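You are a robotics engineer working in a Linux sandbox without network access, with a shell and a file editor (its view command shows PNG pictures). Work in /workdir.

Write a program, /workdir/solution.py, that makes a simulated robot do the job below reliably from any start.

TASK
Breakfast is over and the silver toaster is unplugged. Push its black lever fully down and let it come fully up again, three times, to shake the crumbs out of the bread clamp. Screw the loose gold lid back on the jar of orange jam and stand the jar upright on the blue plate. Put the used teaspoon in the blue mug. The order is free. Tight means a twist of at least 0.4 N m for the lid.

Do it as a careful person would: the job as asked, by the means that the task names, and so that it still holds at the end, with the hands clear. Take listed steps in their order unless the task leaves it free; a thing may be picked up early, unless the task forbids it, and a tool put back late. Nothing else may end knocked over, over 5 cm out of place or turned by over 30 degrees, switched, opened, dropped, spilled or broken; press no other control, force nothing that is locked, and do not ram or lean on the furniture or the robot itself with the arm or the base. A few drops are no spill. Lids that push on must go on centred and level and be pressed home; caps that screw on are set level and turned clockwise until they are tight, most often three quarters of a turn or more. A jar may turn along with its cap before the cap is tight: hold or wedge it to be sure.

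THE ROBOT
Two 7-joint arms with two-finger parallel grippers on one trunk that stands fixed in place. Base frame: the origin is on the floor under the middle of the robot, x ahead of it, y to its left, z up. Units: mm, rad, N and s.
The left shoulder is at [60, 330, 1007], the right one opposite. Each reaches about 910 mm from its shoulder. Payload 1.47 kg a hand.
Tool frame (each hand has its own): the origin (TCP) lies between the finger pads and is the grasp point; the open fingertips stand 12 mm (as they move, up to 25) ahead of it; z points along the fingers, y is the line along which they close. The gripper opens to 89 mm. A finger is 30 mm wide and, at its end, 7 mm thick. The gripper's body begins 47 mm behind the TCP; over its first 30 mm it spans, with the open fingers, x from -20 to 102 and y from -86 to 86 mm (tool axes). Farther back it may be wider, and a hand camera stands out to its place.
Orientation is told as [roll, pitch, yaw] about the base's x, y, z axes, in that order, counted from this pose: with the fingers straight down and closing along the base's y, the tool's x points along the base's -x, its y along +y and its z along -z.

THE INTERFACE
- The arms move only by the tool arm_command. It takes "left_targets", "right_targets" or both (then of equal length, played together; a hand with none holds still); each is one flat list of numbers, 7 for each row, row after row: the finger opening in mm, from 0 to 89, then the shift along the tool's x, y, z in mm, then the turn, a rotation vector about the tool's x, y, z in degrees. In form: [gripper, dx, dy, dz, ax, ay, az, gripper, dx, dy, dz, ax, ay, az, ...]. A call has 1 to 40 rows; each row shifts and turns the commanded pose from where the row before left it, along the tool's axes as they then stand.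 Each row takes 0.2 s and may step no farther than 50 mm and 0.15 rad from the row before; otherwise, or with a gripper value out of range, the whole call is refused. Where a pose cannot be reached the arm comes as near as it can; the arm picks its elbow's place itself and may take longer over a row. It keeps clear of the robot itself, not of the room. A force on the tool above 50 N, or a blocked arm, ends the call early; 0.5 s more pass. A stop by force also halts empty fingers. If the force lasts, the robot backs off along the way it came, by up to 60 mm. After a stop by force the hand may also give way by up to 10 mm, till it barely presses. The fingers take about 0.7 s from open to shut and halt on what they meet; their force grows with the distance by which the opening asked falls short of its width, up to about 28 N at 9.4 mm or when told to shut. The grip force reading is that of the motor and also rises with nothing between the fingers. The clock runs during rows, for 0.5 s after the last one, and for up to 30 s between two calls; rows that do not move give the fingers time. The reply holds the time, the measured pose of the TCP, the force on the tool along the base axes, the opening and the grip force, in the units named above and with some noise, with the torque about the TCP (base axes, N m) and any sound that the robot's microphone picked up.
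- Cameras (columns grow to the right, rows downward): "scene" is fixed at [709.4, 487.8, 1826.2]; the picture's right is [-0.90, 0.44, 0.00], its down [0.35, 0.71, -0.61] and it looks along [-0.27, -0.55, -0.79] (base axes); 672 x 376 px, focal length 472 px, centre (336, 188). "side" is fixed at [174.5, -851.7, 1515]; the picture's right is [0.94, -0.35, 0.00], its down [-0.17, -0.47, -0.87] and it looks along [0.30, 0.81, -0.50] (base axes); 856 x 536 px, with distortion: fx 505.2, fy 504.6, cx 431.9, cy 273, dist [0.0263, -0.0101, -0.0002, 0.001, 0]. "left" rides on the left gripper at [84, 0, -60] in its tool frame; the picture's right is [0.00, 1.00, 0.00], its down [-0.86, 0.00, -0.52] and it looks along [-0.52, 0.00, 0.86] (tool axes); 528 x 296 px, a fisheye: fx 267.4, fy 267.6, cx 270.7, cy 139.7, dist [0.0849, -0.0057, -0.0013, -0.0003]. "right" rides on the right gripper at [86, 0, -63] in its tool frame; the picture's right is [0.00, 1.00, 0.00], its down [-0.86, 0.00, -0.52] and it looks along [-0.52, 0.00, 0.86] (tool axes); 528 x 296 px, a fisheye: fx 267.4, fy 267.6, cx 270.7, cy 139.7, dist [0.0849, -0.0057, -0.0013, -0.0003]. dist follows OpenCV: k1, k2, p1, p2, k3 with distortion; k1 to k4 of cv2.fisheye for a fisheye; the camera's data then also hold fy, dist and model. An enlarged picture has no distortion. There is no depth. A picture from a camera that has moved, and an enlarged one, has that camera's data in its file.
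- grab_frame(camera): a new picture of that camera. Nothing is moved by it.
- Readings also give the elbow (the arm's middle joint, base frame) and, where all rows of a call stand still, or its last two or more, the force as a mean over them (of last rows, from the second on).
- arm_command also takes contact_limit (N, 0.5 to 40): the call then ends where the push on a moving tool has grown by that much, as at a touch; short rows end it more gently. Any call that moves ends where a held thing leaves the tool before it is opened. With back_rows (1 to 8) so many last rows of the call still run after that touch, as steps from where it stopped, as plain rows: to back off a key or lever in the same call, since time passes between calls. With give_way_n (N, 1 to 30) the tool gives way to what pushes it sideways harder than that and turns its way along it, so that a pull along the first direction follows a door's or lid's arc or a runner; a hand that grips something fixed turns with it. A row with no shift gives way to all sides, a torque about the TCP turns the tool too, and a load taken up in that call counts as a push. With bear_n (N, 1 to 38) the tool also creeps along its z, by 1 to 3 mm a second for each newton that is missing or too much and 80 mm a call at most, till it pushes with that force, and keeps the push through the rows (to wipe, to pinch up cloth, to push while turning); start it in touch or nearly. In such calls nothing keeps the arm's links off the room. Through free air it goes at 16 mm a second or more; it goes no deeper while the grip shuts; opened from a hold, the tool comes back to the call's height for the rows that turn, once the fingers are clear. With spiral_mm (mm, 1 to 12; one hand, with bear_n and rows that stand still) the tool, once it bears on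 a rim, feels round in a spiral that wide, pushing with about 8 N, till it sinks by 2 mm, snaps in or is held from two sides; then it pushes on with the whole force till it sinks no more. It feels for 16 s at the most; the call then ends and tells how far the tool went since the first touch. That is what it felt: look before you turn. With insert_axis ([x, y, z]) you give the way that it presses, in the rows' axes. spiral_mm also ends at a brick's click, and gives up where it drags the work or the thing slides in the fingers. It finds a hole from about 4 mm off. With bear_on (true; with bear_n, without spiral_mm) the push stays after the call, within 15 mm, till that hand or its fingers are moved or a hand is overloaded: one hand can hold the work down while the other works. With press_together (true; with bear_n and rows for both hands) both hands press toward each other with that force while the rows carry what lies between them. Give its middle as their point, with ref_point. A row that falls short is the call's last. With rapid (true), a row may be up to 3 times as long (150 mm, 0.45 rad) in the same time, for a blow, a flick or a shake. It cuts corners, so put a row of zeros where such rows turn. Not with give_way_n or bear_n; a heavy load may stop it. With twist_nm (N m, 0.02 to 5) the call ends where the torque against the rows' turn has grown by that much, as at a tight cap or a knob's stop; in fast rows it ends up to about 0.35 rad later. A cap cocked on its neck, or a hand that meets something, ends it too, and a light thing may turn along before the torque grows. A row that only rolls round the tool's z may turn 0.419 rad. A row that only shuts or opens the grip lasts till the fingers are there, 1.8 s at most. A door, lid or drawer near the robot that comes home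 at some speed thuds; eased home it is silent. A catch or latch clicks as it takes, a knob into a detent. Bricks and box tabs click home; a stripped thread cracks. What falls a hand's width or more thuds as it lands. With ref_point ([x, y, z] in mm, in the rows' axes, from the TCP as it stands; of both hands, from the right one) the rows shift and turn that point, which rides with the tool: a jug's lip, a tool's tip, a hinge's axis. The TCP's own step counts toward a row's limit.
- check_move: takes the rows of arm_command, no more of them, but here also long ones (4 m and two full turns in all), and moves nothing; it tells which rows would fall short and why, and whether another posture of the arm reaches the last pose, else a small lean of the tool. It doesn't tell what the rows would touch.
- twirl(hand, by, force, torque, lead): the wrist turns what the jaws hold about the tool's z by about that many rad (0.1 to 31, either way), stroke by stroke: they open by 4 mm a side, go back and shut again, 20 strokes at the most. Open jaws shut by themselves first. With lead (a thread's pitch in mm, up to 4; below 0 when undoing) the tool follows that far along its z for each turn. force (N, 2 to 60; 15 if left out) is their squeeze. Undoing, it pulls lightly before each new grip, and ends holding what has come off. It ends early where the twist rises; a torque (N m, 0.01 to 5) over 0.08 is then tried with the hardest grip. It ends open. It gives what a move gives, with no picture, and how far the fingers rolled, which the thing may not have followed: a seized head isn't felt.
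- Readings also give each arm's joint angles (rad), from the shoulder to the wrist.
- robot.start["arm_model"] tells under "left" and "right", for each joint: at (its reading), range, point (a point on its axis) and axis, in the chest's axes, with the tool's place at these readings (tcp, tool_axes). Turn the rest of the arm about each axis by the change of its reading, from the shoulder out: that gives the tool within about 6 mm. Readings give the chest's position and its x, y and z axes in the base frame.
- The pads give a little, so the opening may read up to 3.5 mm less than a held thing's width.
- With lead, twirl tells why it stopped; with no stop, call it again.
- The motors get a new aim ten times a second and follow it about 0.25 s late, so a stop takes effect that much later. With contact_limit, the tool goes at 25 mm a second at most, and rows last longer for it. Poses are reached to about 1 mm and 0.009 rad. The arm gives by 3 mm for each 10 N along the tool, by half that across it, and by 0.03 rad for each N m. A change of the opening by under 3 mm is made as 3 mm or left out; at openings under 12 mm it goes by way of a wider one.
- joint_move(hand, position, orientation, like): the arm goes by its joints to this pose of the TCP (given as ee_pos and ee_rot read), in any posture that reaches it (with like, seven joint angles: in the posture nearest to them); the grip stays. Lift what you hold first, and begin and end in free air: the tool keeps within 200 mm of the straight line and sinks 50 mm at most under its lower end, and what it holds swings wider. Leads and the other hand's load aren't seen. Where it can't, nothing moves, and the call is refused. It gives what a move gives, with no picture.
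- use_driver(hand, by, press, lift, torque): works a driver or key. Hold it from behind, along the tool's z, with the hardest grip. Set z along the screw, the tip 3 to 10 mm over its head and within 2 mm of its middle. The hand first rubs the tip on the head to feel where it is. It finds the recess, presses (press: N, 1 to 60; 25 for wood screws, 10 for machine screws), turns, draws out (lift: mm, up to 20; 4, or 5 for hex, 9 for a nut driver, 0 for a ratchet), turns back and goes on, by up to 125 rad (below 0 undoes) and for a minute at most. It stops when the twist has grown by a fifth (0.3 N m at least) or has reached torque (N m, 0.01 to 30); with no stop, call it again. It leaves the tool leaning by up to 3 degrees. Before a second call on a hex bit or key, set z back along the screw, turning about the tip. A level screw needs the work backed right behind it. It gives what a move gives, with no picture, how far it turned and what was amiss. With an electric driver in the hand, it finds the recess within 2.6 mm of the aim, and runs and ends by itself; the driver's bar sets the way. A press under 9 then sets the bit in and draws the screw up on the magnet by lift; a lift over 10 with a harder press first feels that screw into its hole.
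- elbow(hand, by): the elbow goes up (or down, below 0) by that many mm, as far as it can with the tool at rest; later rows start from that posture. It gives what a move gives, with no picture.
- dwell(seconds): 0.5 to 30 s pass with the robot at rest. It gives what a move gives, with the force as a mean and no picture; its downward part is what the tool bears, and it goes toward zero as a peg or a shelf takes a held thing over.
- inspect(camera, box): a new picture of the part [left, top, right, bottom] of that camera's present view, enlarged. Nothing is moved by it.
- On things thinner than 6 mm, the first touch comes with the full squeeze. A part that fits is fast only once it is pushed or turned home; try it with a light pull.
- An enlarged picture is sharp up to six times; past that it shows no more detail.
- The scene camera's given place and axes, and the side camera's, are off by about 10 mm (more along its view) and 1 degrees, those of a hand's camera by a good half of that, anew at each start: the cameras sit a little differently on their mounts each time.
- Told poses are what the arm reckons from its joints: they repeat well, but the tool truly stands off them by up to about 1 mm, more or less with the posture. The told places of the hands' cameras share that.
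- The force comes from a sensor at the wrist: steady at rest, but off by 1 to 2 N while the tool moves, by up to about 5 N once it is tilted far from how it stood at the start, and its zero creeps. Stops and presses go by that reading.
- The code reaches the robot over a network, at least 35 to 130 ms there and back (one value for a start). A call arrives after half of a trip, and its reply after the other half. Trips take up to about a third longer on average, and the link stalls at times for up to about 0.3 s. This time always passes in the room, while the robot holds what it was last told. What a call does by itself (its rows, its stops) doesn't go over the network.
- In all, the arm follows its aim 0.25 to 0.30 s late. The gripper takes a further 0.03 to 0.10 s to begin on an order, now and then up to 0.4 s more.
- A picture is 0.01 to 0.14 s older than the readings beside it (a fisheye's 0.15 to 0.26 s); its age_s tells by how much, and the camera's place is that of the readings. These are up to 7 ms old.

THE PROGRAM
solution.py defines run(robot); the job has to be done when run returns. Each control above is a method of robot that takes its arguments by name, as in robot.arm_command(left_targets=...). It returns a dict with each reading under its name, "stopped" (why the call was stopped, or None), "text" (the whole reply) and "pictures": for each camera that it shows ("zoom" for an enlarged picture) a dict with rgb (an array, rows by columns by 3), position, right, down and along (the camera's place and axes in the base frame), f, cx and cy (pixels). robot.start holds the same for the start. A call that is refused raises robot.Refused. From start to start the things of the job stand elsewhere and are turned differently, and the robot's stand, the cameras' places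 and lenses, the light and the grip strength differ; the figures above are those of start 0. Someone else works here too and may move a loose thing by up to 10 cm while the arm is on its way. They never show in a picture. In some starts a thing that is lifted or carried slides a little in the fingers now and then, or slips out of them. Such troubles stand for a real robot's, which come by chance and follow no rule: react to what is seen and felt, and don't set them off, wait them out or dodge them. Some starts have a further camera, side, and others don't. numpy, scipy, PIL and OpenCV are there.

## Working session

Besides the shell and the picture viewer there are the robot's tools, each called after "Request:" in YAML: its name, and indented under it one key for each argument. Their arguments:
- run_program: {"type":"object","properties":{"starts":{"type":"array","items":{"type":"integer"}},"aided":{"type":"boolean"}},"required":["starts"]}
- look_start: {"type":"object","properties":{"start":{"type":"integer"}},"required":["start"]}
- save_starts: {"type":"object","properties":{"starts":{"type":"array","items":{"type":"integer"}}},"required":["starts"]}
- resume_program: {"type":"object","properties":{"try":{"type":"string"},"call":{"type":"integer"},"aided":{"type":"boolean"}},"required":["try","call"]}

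Start 0 reads:
t: 0.0
left_ee_pos: [377.4, 103.3, 1237.6]
left_ee_rot: [0.0, 0.0, -0.002]
left_force: [0.0, 0.0, 0.0]
left_ft_torque: [0.0, 0.0, 0.0]
left_width: 88.8
left_grasp_force: 0.1
left_joint angles: [0.616, -0.134, 0.003, 1.389, 0.0, 1.888, -2.524]
left_elbow: [70.0, 322.1, 1303.9]
right_ee_pos: [272.7, -167.5, 1296.0]
right_ee_rot: [0.0, 0.0, 0.0]
right_force: [0.0, 0.0, 0.0]
right_ft_torque: [0.0, 0.0, 0.0]
right_width: 88.8
right_grasp_force: 0.0
right_joint angles: [0.925, -0.389, -0.155, 1.403, -0.068, 2.122, -2.398]
right_elbow: [28.0, -384.8, 1298.0]
chest position: [-0.1, 0.0, 1007.2]
chest axes: [[1.0, -0.0002, 0.0], [0.0002, 1.0, 0.0], [0.0, 0.0, 1.0]]
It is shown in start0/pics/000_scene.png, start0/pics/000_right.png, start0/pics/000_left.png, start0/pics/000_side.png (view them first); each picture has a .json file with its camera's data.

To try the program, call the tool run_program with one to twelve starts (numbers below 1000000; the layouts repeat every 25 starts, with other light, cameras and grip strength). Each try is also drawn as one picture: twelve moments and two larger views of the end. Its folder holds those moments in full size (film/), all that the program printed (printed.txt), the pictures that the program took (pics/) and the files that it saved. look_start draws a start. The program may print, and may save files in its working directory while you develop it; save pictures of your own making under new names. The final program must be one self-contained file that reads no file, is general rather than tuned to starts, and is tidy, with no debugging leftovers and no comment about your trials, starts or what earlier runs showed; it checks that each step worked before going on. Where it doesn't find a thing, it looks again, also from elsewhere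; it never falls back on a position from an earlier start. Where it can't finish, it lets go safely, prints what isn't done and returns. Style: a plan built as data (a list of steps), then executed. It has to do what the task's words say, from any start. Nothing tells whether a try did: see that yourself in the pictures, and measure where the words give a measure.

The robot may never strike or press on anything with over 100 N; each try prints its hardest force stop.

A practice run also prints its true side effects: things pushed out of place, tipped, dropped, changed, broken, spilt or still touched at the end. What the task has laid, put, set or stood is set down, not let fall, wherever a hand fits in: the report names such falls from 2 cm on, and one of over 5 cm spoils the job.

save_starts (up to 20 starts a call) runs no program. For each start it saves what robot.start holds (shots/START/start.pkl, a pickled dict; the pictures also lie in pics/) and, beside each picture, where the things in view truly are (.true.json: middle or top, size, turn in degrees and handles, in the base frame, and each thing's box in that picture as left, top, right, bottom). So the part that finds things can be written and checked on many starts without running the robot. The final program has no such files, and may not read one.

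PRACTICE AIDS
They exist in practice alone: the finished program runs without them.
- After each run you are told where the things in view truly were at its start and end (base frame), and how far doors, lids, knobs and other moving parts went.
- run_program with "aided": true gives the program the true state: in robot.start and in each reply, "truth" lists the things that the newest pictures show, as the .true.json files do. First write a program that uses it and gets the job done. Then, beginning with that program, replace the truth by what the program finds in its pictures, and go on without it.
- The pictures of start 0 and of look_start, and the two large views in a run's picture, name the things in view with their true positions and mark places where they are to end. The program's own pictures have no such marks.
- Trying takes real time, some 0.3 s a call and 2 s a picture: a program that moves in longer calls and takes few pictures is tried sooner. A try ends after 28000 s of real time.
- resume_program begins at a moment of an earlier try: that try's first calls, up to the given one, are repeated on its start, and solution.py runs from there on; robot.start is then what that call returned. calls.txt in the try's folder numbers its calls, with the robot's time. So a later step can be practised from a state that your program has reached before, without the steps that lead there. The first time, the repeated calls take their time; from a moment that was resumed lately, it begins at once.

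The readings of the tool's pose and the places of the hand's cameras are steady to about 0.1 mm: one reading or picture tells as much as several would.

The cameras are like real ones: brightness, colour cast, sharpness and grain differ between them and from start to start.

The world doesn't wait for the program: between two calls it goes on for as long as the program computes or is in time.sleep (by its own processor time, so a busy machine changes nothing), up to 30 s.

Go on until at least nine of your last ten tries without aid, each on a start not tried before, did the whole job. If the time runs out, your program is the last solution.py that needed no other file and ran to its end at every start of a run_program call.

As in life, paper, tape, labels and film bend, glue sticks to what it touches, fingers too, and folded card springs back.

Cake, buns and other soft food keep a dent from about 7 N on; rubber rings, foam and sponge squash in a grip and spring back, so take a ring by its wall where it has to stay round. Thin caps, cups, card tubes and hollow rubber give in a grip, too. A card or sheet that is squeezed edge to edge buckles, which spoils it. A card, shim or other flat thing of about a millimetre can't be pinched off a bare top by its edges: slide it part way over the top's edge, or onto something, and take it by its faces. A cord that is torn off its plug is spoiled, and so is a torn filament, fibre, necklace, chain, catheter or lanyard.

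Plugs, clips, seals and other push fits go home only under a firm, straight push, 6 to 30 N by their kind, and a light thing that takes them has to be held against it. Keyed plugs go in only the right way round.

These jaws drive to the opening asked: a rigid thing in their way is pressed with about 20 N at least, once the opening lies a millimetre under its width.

```bash
cd /workdir; ls -laR . | head -50; cat start0/pics/*.json; nproc; free -g; python3 -c "import cv2, scipy, numpy; print(cv2.__version__, scipy.__version__, numpy.__version__)"; pip list 2>/dev/null
```

```text
.:
total 16
drwxr-xr-x  4 agent agent 4096 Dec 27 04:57 .
drwxr-xr-x 22 root  root  4096 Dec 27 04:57 ..
drwxr-xr-x  2 agent agent 4096 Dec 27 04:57 pics
drwxr-xr-x  3 agent agent 4096 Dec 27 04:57 start0

./pics:
total 8
drwxr-xr-x 2 agent agent 4096 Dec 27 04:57 .
drwxr-xr-x 4 agent agent 4096 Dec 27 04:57 ..

./start0:
total 12
drwxr-xr-x 3 agent agent 4096 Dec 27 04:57 .
drwxr-xr-x 4 agent agent 4096 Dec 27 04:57 ..
drwxr-xr-x 2 agent agent 4096 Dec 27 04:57 pics

./start0/pics:
total 1440
drwxr-xr-x 2 agent agent   4096 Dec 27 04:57 .
drwxr-xr-x 3 agent agent   4096 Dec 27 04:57 ..
-rw-r--r-- 1 agent agent    269 Jan  1  1970 000_left.json
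-rw-r--r-- 1 agent agent 234417 Jan  1  1970 000_left.png
-rw-r--r-- 1 agent agent    272 Jan  1  1970 000_right.json
-rw-r--r-- 1 agent agent 228853 Jan  1  1970 000_right.png
-rw-r--r-- 1 agent agent    196 Jan  1  1970 000_scene.json
-rw-r--r-- 1 agent agent 397238 Jan  1  1970 000_scene.png
-rw-r--r-- 1 agent agent    275 Jan  1  1970 000_side.json
-rw-r--r-- 1 agent agent 583281 Jan  1  1970 000_side.png
{"position": [293.1, 103.5, 1299.1], "right": [0.0019, 1.0, 0.0019], "down": [0.857, -0.0026, 0.5153], "along": [0.5153, 0.0006, -0.857], "f": 267.4, "cx": 270.7, "cy": 139.7, "fy": 267.6, "dist": [0.0849, -0.0057, -0.0013, -0.0003], "model": "fisheye", "age_s": 0.205}{"position": [185.6, -167.4, 1358.9], "right": [-0.0004, 1.0, 0.001], "down": [0.8565, -0.0002, 0.5162], "along": [0.5162, 0.0011, -0.8565], "f": 267.4, "cx": 270.7, "cy": 139.7, "fy": 267.6, "dist": [0.0849, -0.0057, -0.0013, -0.0003], "model": "fisheye", "age_s": 0.198}{"position": [709.4, 487.8, 1826.2], "right": [-0.8957, 0.4447, 0.0], "down": [0.3509, 0.7068, -0.6142], "along": [-0.2732, -0.5501, -0.7891], "f": 472.3, "cx": 336.0, "cy": 188.0, "age_s": 0.098}{"position": [174.5, -851.7, 1515.0], "right": [0.9372, -0.3489, 0.0], "down": [-0.1743, -0.4682, -0.8662], "along": [0.3022, 0.8118, -0.4996], "f": 505.2, "cx": 431.9, "cy": 273.0, "fy": 504.6, "dist": [0.0263, -0.0101, -0.0002, 0.001, 0], "model": "radial", "age_s": 0.098}2
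               total        used        free      shared  buff/cache   available
Mem:               3           0           3           0           0           3
Swap:              0           0           0
4.12.0 1.16.1 2.3.5
```

View /workdir/start0/pics/000_scene.png

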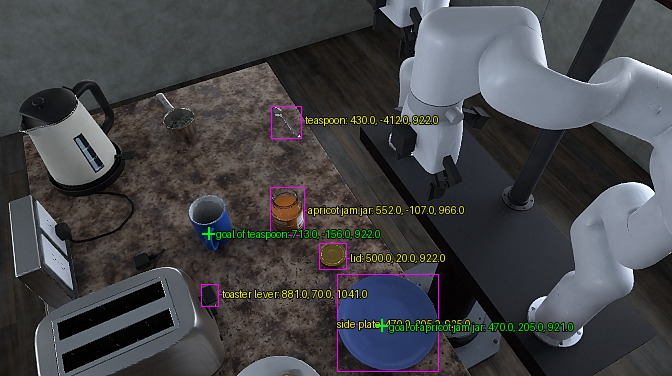

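View /workdir/start0/pics/000_side.png

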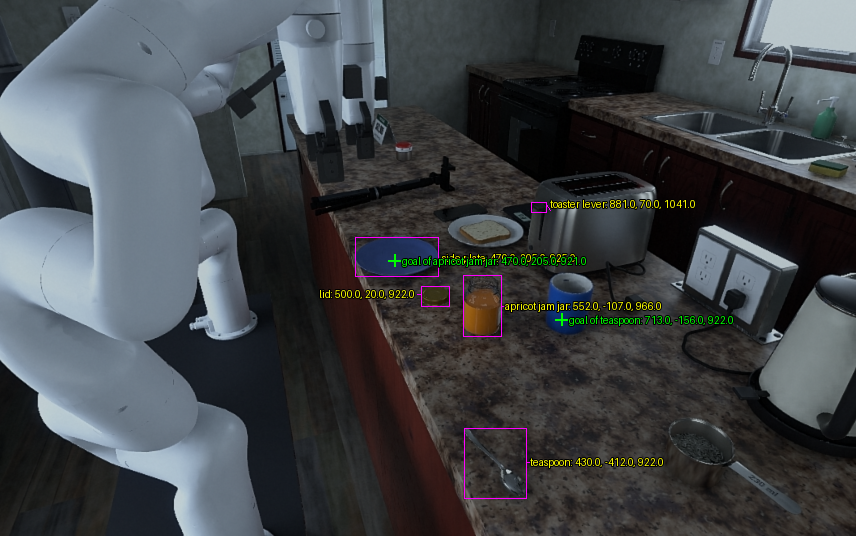

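View /workdir/start0/pics/000_left.png

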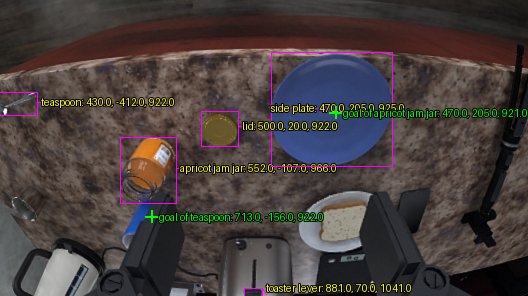

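View /workdir/start0/pics/000_right.png

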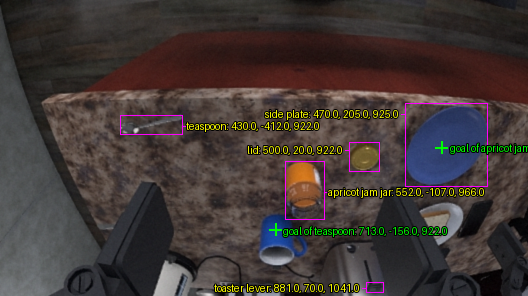

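Request:
save_starts:
  starts: [0,1,2,3,4,5,6,7,8,9,10,11,12,13,14,15,16,17,18,19]

```text
shots/0: start.pkl, pics/000_scene.true.json, pics/000_right.true.json, pics/000_left.true.json, pics/000_side.true.json
shots/1: start.pkl, pics/000_scene.true.json, pics/000_right.true.json, pics/000_left.true.json, pics/000_side.true.json
shots/2: start.pkl, pics/000_scene.true.json, pics/000_right.true.json, pics/000_left.true.json, pics/000_side.true.json
shots/3: start.pkl, pics/000_scene.true.json, pics/000_right.true.json, pics/000_left.true.json, pics/000_side.true.json
shots/4: start.pkl, pics/000_scene.true.json, pics/000_right.true.json, pics/000_left.true.json, pics/000_side.true.json
shots/5: start.pkl, pics/000_scene.true.json, pics/000_right.true.json, pics/000_left.true.json, pics/000_side.true.json
shots/6: start.pkl, pics/000_scene.true.json, pics/000_right.true.json, pics/000_left.true.json, pics/000_side.true.json
shots/7: start.pkl, pics/000_scene.true.json, pics/000_right.true.json, pics/000_left.true.json, pics/000_side.true.json
shots/8: start.pkl, pics/000_scene.true.json, pics/000_right.true.json, pics/000_left.true.json, pics/000_side.true.json
shots/9: start.pkl, pics/000_scene.true.json, pics/000_right.true.json, pics/000_left.true.json, pics/000_side.true.json
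shots/10: start.pkl, pics/000_scene.true.json, pics/000_right.true.json, pics/000_left.true.json, pics/000_side.true.json
shots/11: start.pkl, pics/000_scene.true.json, pics/000_right.true.json, pics/000_left.true.json, pics/000_side.true.json
shots/12: start.pkl, pics/000_scene.true.json, pics/000_right.true.json, pics/000_left.true.json, pics/000_side.true.json
shots/13: start.pkl, pics/000_scene.true.json, pics/000_right.true.json, pics/000_left.true.json, pics/000_side.true.json
shots/14: start.pkl, pics/000_scene.true.json, pics/000_right.true.json, pics/000_left.true.json, pics/000_side.true.json
shots/15: start.pkl, pics/000_scene.true.json, pics/000_right.true.json, pics/000_left.true.json, pics/000_side.true.json
shots/16: start.pkl, pics/000_scene.true.json, pics/000_right.true.json, pics/000_left.true.json, pics/000_side.true.json
shots/17: start.pkl, pics/000_scene.true.json, pics/000_right.true.json, pics/000_left.true.json, pics/000_side.true.json
shots/18: start.pkl, pics/000_scene.true.json, pics/000_right.true.json, pics/000_left.true.json, pics/000_side.true.json
shots/19: start.pkl, pics/000_scene.true.json, pics/000_right.true.json, pics/000_left.true.json, pics/000_side.true.json
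```

```bash
cd /workdir; ls -R shots/0; cat shots/0/pics/000_scene.true.json; echo; cat shots/1/pics/000_side.true.json; python3 -c "
import pickle
d=pickle.load(open('shots/0/start.pkl','rb'))
for k,v in d.items():
    if k=='pictures':
        for c,p in v.items(): print(c,{a:(b if a!='rgb' else b.shape) for a,b in p.items()})
    else: print(k,repr(v))
"; python3 --version; python3 -c "import torch" ; python3 -c "import sklearn"; python3 -c "import numba"; which gcc g++ cc; python3 -c "import matplotlib"
```

```text
shots/0:
pics
start.pkl

shots/0/pics:
000_left.json
000_left.png
000_left.true.json
000_right.json
000_right.png
000_right.true.json
000_scene.json
000_scene.png
000_scene.true.json
000_side.json
000_side.png
000_side.true.json
{"time_s": 0.0, "things": [{"name": "toaster lever", "centre": [881.0, 70.0, 1041.0], "handles": [[762.0, 70.0, 1078.0]], "moves": "slides", "axis": [0.0, 0.0, -1.0], "now": -0.0, "shut_open": [0.0, 76.0], "box": [201, 284, 218, 306]}, {"name": "apricot jam jar", "centre": [552.0, -107.0, 966.0], "size": [72.0, 72.0, 103.0], "yaw": 132.0, "tilt": 0, "foot_top_z": [915.0, 1018.0], "box": [270, 187, 304, 235]}, {"name": "side plate", "top": [470.0, 205.0, 921.0], "size": [117.0, 117.0], "yaw": -168.0}, {"name": "teaspoon", "centre": [430.0, -412.0, 922.0], "size": [140.0, 29.0, 14.0], "yaw": -80.0, "tilt": 0, "foot_top_z": [915.0, 929.0], "handles": [[427.0, -393.0, 922.0]], "box": [271, 106, 301, 138]}, {"name": "mug blue", "top": [713.0, -156.0, 922.0], "size": [51.0, 51.0], "yaw": 72.0}, {"name": "side plate", "centre": [470.0, 205.0, 925.0], "size": [200.0, 197.0, 20.0], "yaw": -168.0, "tilt": 0, "foot_top_z": [915.0, 935.0], "box": [337, 274, 438, 371]}, {"name": "lid", "centre": [500.0, 20.0, 922.0], "size": [61.0, 61.0, 14.0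], "yaw": -90.0, "tilt": 0, "foot_top_z": [915.0, 929.0], "box": [319, 243, 346, 269]}]}
{"time_s": 0.0, "things": [{"name": "toaster lever", "centre": [931.0, 120.0, 1041.0], "handles": [[812.0, 120.0, 1078.0]], "moves": "slides", "axis": [0.0, 0.0, -1.0], "now": -0.0, "shut_open": [0.0, 76.0], "box": [237, 245, 255, 257]}, {"name": "apricot jam jar", "centre": [691.0, 77.0, 966.0], "size": [72.0, 72.0, 103.0], "yaw": -175.0, "tilt": 0, "foot_top_z": [915.0, 1018.0], "box": [306, 262, 346, 324]}, {"name": "side plate", "top": [524.0, 479.0, 921.0], "size": [117.0, 117.0], "yaw": -82.0}, {"name": "teaspoon", "centre": [536.0, -97.0, 922.0], "size": [140.0, 29.0, 14.0], "yaw": -64.0, "tilt": 0, "foot_top_z": [915.0, 929.0], "handles": [[528.0, -80.0, 922.0]], "box": [387, 264, 419, 288]}, {"name": "mug blue", "top": [617.0, -400.0, 922.0], "size": [51.0, 51.0], "yaw": -126.0}, {"name": "lid", "centre": [550.0, 70.0, 922.0], "size": [61.0, 61.0, 14.0], "yaw": -90.0, "tilt": 0, "foot_top_z": [915.0, 929.0], "box": [384, 299, 414, 318]}]}stopped None
text 't: 0.0\nleft_ee_pos: [377.4, 103.3, 1237.6]\nleft_ee_rot: [0.0, 0.0, -0.002]\nleft_force: [0.0, 0.0, 0.0]\nleft_ft_torque: [0.0, 0.0, 0.0]\nleft_width: 88.8\nleft_grasp_force: 0.1\nleft_joint angles: [0.616, -0.134, 0.003, 1.389, 0.0, 1.888, -2.524]\nleft_elbow: [70.0, 322.1, 1303.9]\nright_ee_pos: [272.7, -167.5, 1296.0]\nright_ee_rot: [0.0, 0.0, 0.0]\nright_force: [0.0, 0.0, 0.0]\nright_ft_torque: [0.0, 0.0, 0.0]\nright_width: 88.8\nright_grasp_force: 0.0\nright_joint angles: [0.925, -0.389, -0.155, 1.403, -0.068, 2.122, -2.398]\nright_elbow: [28.0, -384.8, 1298.0]\nchest position: [-0.1, 0.0, 1007.2]\nchest axes: [[1.0, -0.0002, 0.0], [0.0002, 1.0, 0.0], [0.0, 0.0, 1.0]]'
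t 0.0
left_ee_pos [377.4, 103.3, 1237.6]
left_ee_rot [0.0, 0.0, -0.002]
left_force [0.0, 0.0, 0.0]
left_ft_torque [0.0, 0.0, 0.0]
left_width 88.8
left_grasp_force 0.1
left_joint angles [0.616, -0.134, 0.003, 1.389, 0.0, 1.888, -2.524]
left_elbow [70.0, 322.1, 1303.9]
right_ee_pos [272.7, -167.5, 1296.0]
right_ee_rot [0.0, 0.0, 0.0]
right_force [0.0, 0.0, 0.0]
right_ft_torque [0.0, 0.0, 0.0]
right_width 88.8
right_grasp_force 0.0
right_joint angles [0.925, -0.389, -0.155, 1.403, -0.068, 2.122, -2.398]
right_elbow [28.0, -384.8, 1298.0]
chest position [-0.1, 0.0, 1007.2]
chest axes [[1.0, -0.0002, 0.0], [0.0002, 1.0, 0.0], [0.0, 0.0, 1.0]]
scene {'position': array([ 709.4,  487.8, 1826.2]), 'right': array([-0.8957,  0.4447,  0.    ]), 'down': array([ 0.3509,  0.7068, -0.6142]), 'along': array([-0.2732, -0.5501, -0.7891]), 'f': 472.3, 'cx': 336.0, 'cy': 188.0, 'age_s': 0.098, 'rgb': (376, 672, 3)}
right {'position': array([ 185.6, -167.4, 1358.9]), 'right': array([-4.e-04,  1.e+00,  1.e-03]), 'down': array([ 8.565e-01, -2.000e-04,  5.162e-01]), 'along': array([ 0.5162,  0.0011, -0.8565]), 'f': 267.4, 'cx': 270.7, 'cy': 139.7, 'fy': 267.6, 'dist': array([ 0.0849, -0.0057, -0.0013, -0.0003]), 'model': 'fisheye', 'age_s': 0.198, 'rgb': (296, 528, 3)}
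left {'position': array([ 293.1,  103.5, 1299.1]), 'right': array([0.0019, 1.    , 0.0019]), 'down': array([ 0.857 , -0.0026,  0.5153]), 'along': array([ 5.153e-01,  6.000e-04, -8.570e-01]), 'f': 267.4, 'cx': 270.7, 'cy': 139.7, 'fy': 267.6, 'dist': array([ 0.0849, -0.0057, -0.0013, -0.0003]), 'model': 'fisheye', 'age_s': 0.205, 'rgb': (296, 528, 3)}
side {'position': array([ 174.5, -851.7, 1515. ]), 'right': array([ 0.9372, -0.3489,  0.    ]), 'down': array([-0.1743, -0.4682, -0.8662]), 'along': array([ 0.3022,  0.8118, -0.4996]), 'f': 505.2, 'cx': 431.9, 'cy': 273.0, 'fy': 504.6, 'dist': array([ 0.0263, -0.0101, -0.0002,  0.001 ,  0.    ]), 'model': 'radial', 'age_s': 0.098, 'rgb': (536, 856, 3)}
arm_model {'left': {'at': [0.6161, -0.13456, 0.00349, 1.38893, 0.00035, 1.88775, -2.5234], 'range': [[-3.05433, 3.05433], [-2.02458, 2.05949], [-3.05433, 3.05433], [-0.05236, 3.15905], [-3.05433, 3.05433], [-1.65806, 3.10669], [-3.05433, 3.05433]], 'point': [[60.0, 330.0, 0.0], [60.0, 330.0, 0.0], [27.9, 352.7, 290.4], [70.3, 322.5, 297.4], [315.6, 147.4, 477.6], [315.6, 147.4, 477.6], [377.4, 103.3, 380.6]], 'axis': [[0.0, 0.0, -1.0], [0.5779, 0.8161, 0.0], [0.1094, -0.0775, -0.991], [0.5808, 0.8141, 0.0005], [-0.7736, 0.5521, -0.3111], [0.5809, 0.814, 0.0001], [0.0005, -0.0005, 1.0]], 'slides': [False, False, False, False, False, False, False], 'tcp': [377.3, 103.3, 230.8], 'tool_axes': [[-1.0, 0.0016, 0.0005], [0.0016, 1.0, 0.0005], [-0.0005, 0.0005, -1.0]]}, 'right': {'at': [0.92415, -0.38851, -0.15516, 1.40255, -0.06877, 2.12232, -2.39808], 'range': [[-3.05433, 3.05433], [-2.02458, 2.05949], [-3.05433, 3.05433], [-0.05236, 3.15905], [-3.05433, 3.05433], [-1.65806, 3.10669], [-3.05433, 3.05433]], 'point': [[60.0, -330.0, 0.0], [60.0, -330.0, 0.0], [-6.9, -418.6, 271.2], [28.5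, -385.2, 290.8], [216.9, -218.9, 536.1], [216.9, -218.9, 536.1], [272.8, -167.4, 439.1]], 'axis': [[0.0, 0.0, 1.0], [-0.7981, 0.6025, 0.0], [-0.2283, -0.3024, 0.9254], [-0.7024, 0.7094, 0.0585], [0.6264, 0.5771, 0.524], [-0.6775, 0.7355, 0.0], [0.0001, 0.0, -1.0]], 'slides': [False, False, False, False, False, False, False], 'tcp': [272.8, -167.4, 289.3], 'tool_axes': [[-1.0, -0.0009, -0.0001], [-0.0009, 1.0, 0.0], [0.0001, 0.0, -1.0]]}}
Python 3.13.15Traceback (most recent call last):
  File "<string>", line 1, in <module>
    import torch
ModuleNotFoundError: No module named 'torch'
Traceback (most recent call last):
  File "<string>", line 1, in <module>
    import sklearn
ModuleNotFoundError: No module named 'sklearn'
Traceback (most recent call last):
  File "<string>", line 1, in <module>
    import numba
ModuleNotFoundError: No module named 'numba'
which: no gcc in (/usr/local/sbin:/usr/local/bin:/usr/sbin:/usr/bin:/sbin:/bin)
which: no g++ in (/usr/local/sbin:/usr/local/bin:/usr/sbin:/usr/bin:/sbin:/bin)
which: no cc in (/usr/local/sbin:/usr/local/bin:/usr/sbin:/usr/bin:/sbin:/bin)
Traceback (most recent call last):
  File "<string>", line 1, in <module>
    import matplotlib
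ModuleNotFoundError: No module named 'matplotlib'
```

```bash
cd /workdir; mkdir -p dev; cat > dev/summ.py <<'E'
import pickle,json,glob,os,sys
import numpy as np
def truth(s):
    T={}
    for f in glob.glob(f'/workdir/shots/{s}/pics/*.true.json'):
        cam=f.split('_')[-1].split('.')[0]
        for t in json.load(open(f))['things']:
            k=t['name']+('_top' if 'top' in t else '')
            T.setdefault(k,dict(t,boxes={}))
            if 'box' in t: T[k]['boxes'][cam]=t['box']
    return T
if __name__=='__main__':
  for s in sorted(int(x) for x in os.listdir('/workdir/shots')):
    d=pickle.load(open(f'/workdir/shots/{s}/start.pkl','rb'))
    print('==',s,[ (c,d[c]['rgb'].shape[:2],round(d[c]['f'])) for c in ('scene','side','left','right') if c in d], d['chest position'], d['left_ee_pos'],d['left_ee_rot'],d['right_ee_pos'],d['right_ee_rot'], d['scene']['position'], d.get('side',{}).get('position'))
    for k,t in sorted(truth(s).items()):
        print('    ',k,t.get('centre',t.get('top')),t.get('size'),t.get('yaw'),t.get('handles',''),t.get('shut_open',''),list(t['boxes']))
E
python3 dev/summ.py
```

```text
Traceback (most recent call last):
  File "/workdir/dev/summ.py", line 15, in <module>
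    print('==',s,[ (c,d[c]['rgb'].shape[:2],round(d[c]['f'])) for c in ('scene','side','left','right') if c in d], d['chest position'], d['left_ee_pos'],d['left_ee_rot'],d['right_ee_pos'],d['right_ee_rot'], d['scene']['position'], d.get('side',{}).get('position'))
                                                                                                                                                                                                               ~^^^^^^^^^
KeyError: 'scene'
```

```bash
cd /workdir; cat > dev/mont.py <<'E'
import pickle,sys,cv2,numpy as np
def mont(ims,cols,w=None):
    h=max(i.shape[0] for i in ims); W=max(i.shape[1] for i in ims)
    rows=(len(ims)+cols-1)//cols
    M=np.zeros((rows*h,cols*W,3),np.uint8)
    for k,i in enumerate(ims):
        M[k//cols*h:k//cols*h+i.shape[0],k%cols*W:k%cols*W+i.shape[1]]=i
    return M
if __name__=='__main__':
    cam=sys.argv[1]; ims=[]
    for s in sys.argv[3:]:
        d=pickle.load(open(f'/workdir/shots/{s}/start.pkl','rb'))
        if cam not in d: continue
        im=d[cam]['rgb'][:,:,::-1].copy()
        cv2.putText(im,s,(5,20),0,0.7,(0,255,255),2); ims.append(im)
    cv2.imwrite(sys.argv[2],mont(ims,3))
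E
python3 dev/mont.py scene dev/m1.png 0 1 2 3 4 5 6 7 8 9 10 11; python3 dev/mont.py scene dev/m2.png 12 13 14 15 16 17 18 19
```

```text
Traceback (most recent call last):
  File "/workdir/dev/mont.py", line 16, in <module>
    cv2.imwrite(sys.argv[2],mont(ims,3))
                            ~~~~^^^^^^^
  File "/workdir/dev/mont.py", line 3, in mont
    h=max(i.shape[0] for i in ims); W=max(i.shape[1] for i in ims)
ValueError: max() iterable argument is empty
Traceback (most recent call last):
  File "/workdir/dev/mont.py", line 16, in <module>
    cv2.imwrite(sys.argv[2],mont(ims,3))
                            ~~~~^^^^^^^
  File "/workdir/dev/mont.py", line 3, in mont
    h=max(i.shape[0] for i in ims); W=max(i.shape[1] for i in ims)
ValueError: max() iterable argument is empty
```

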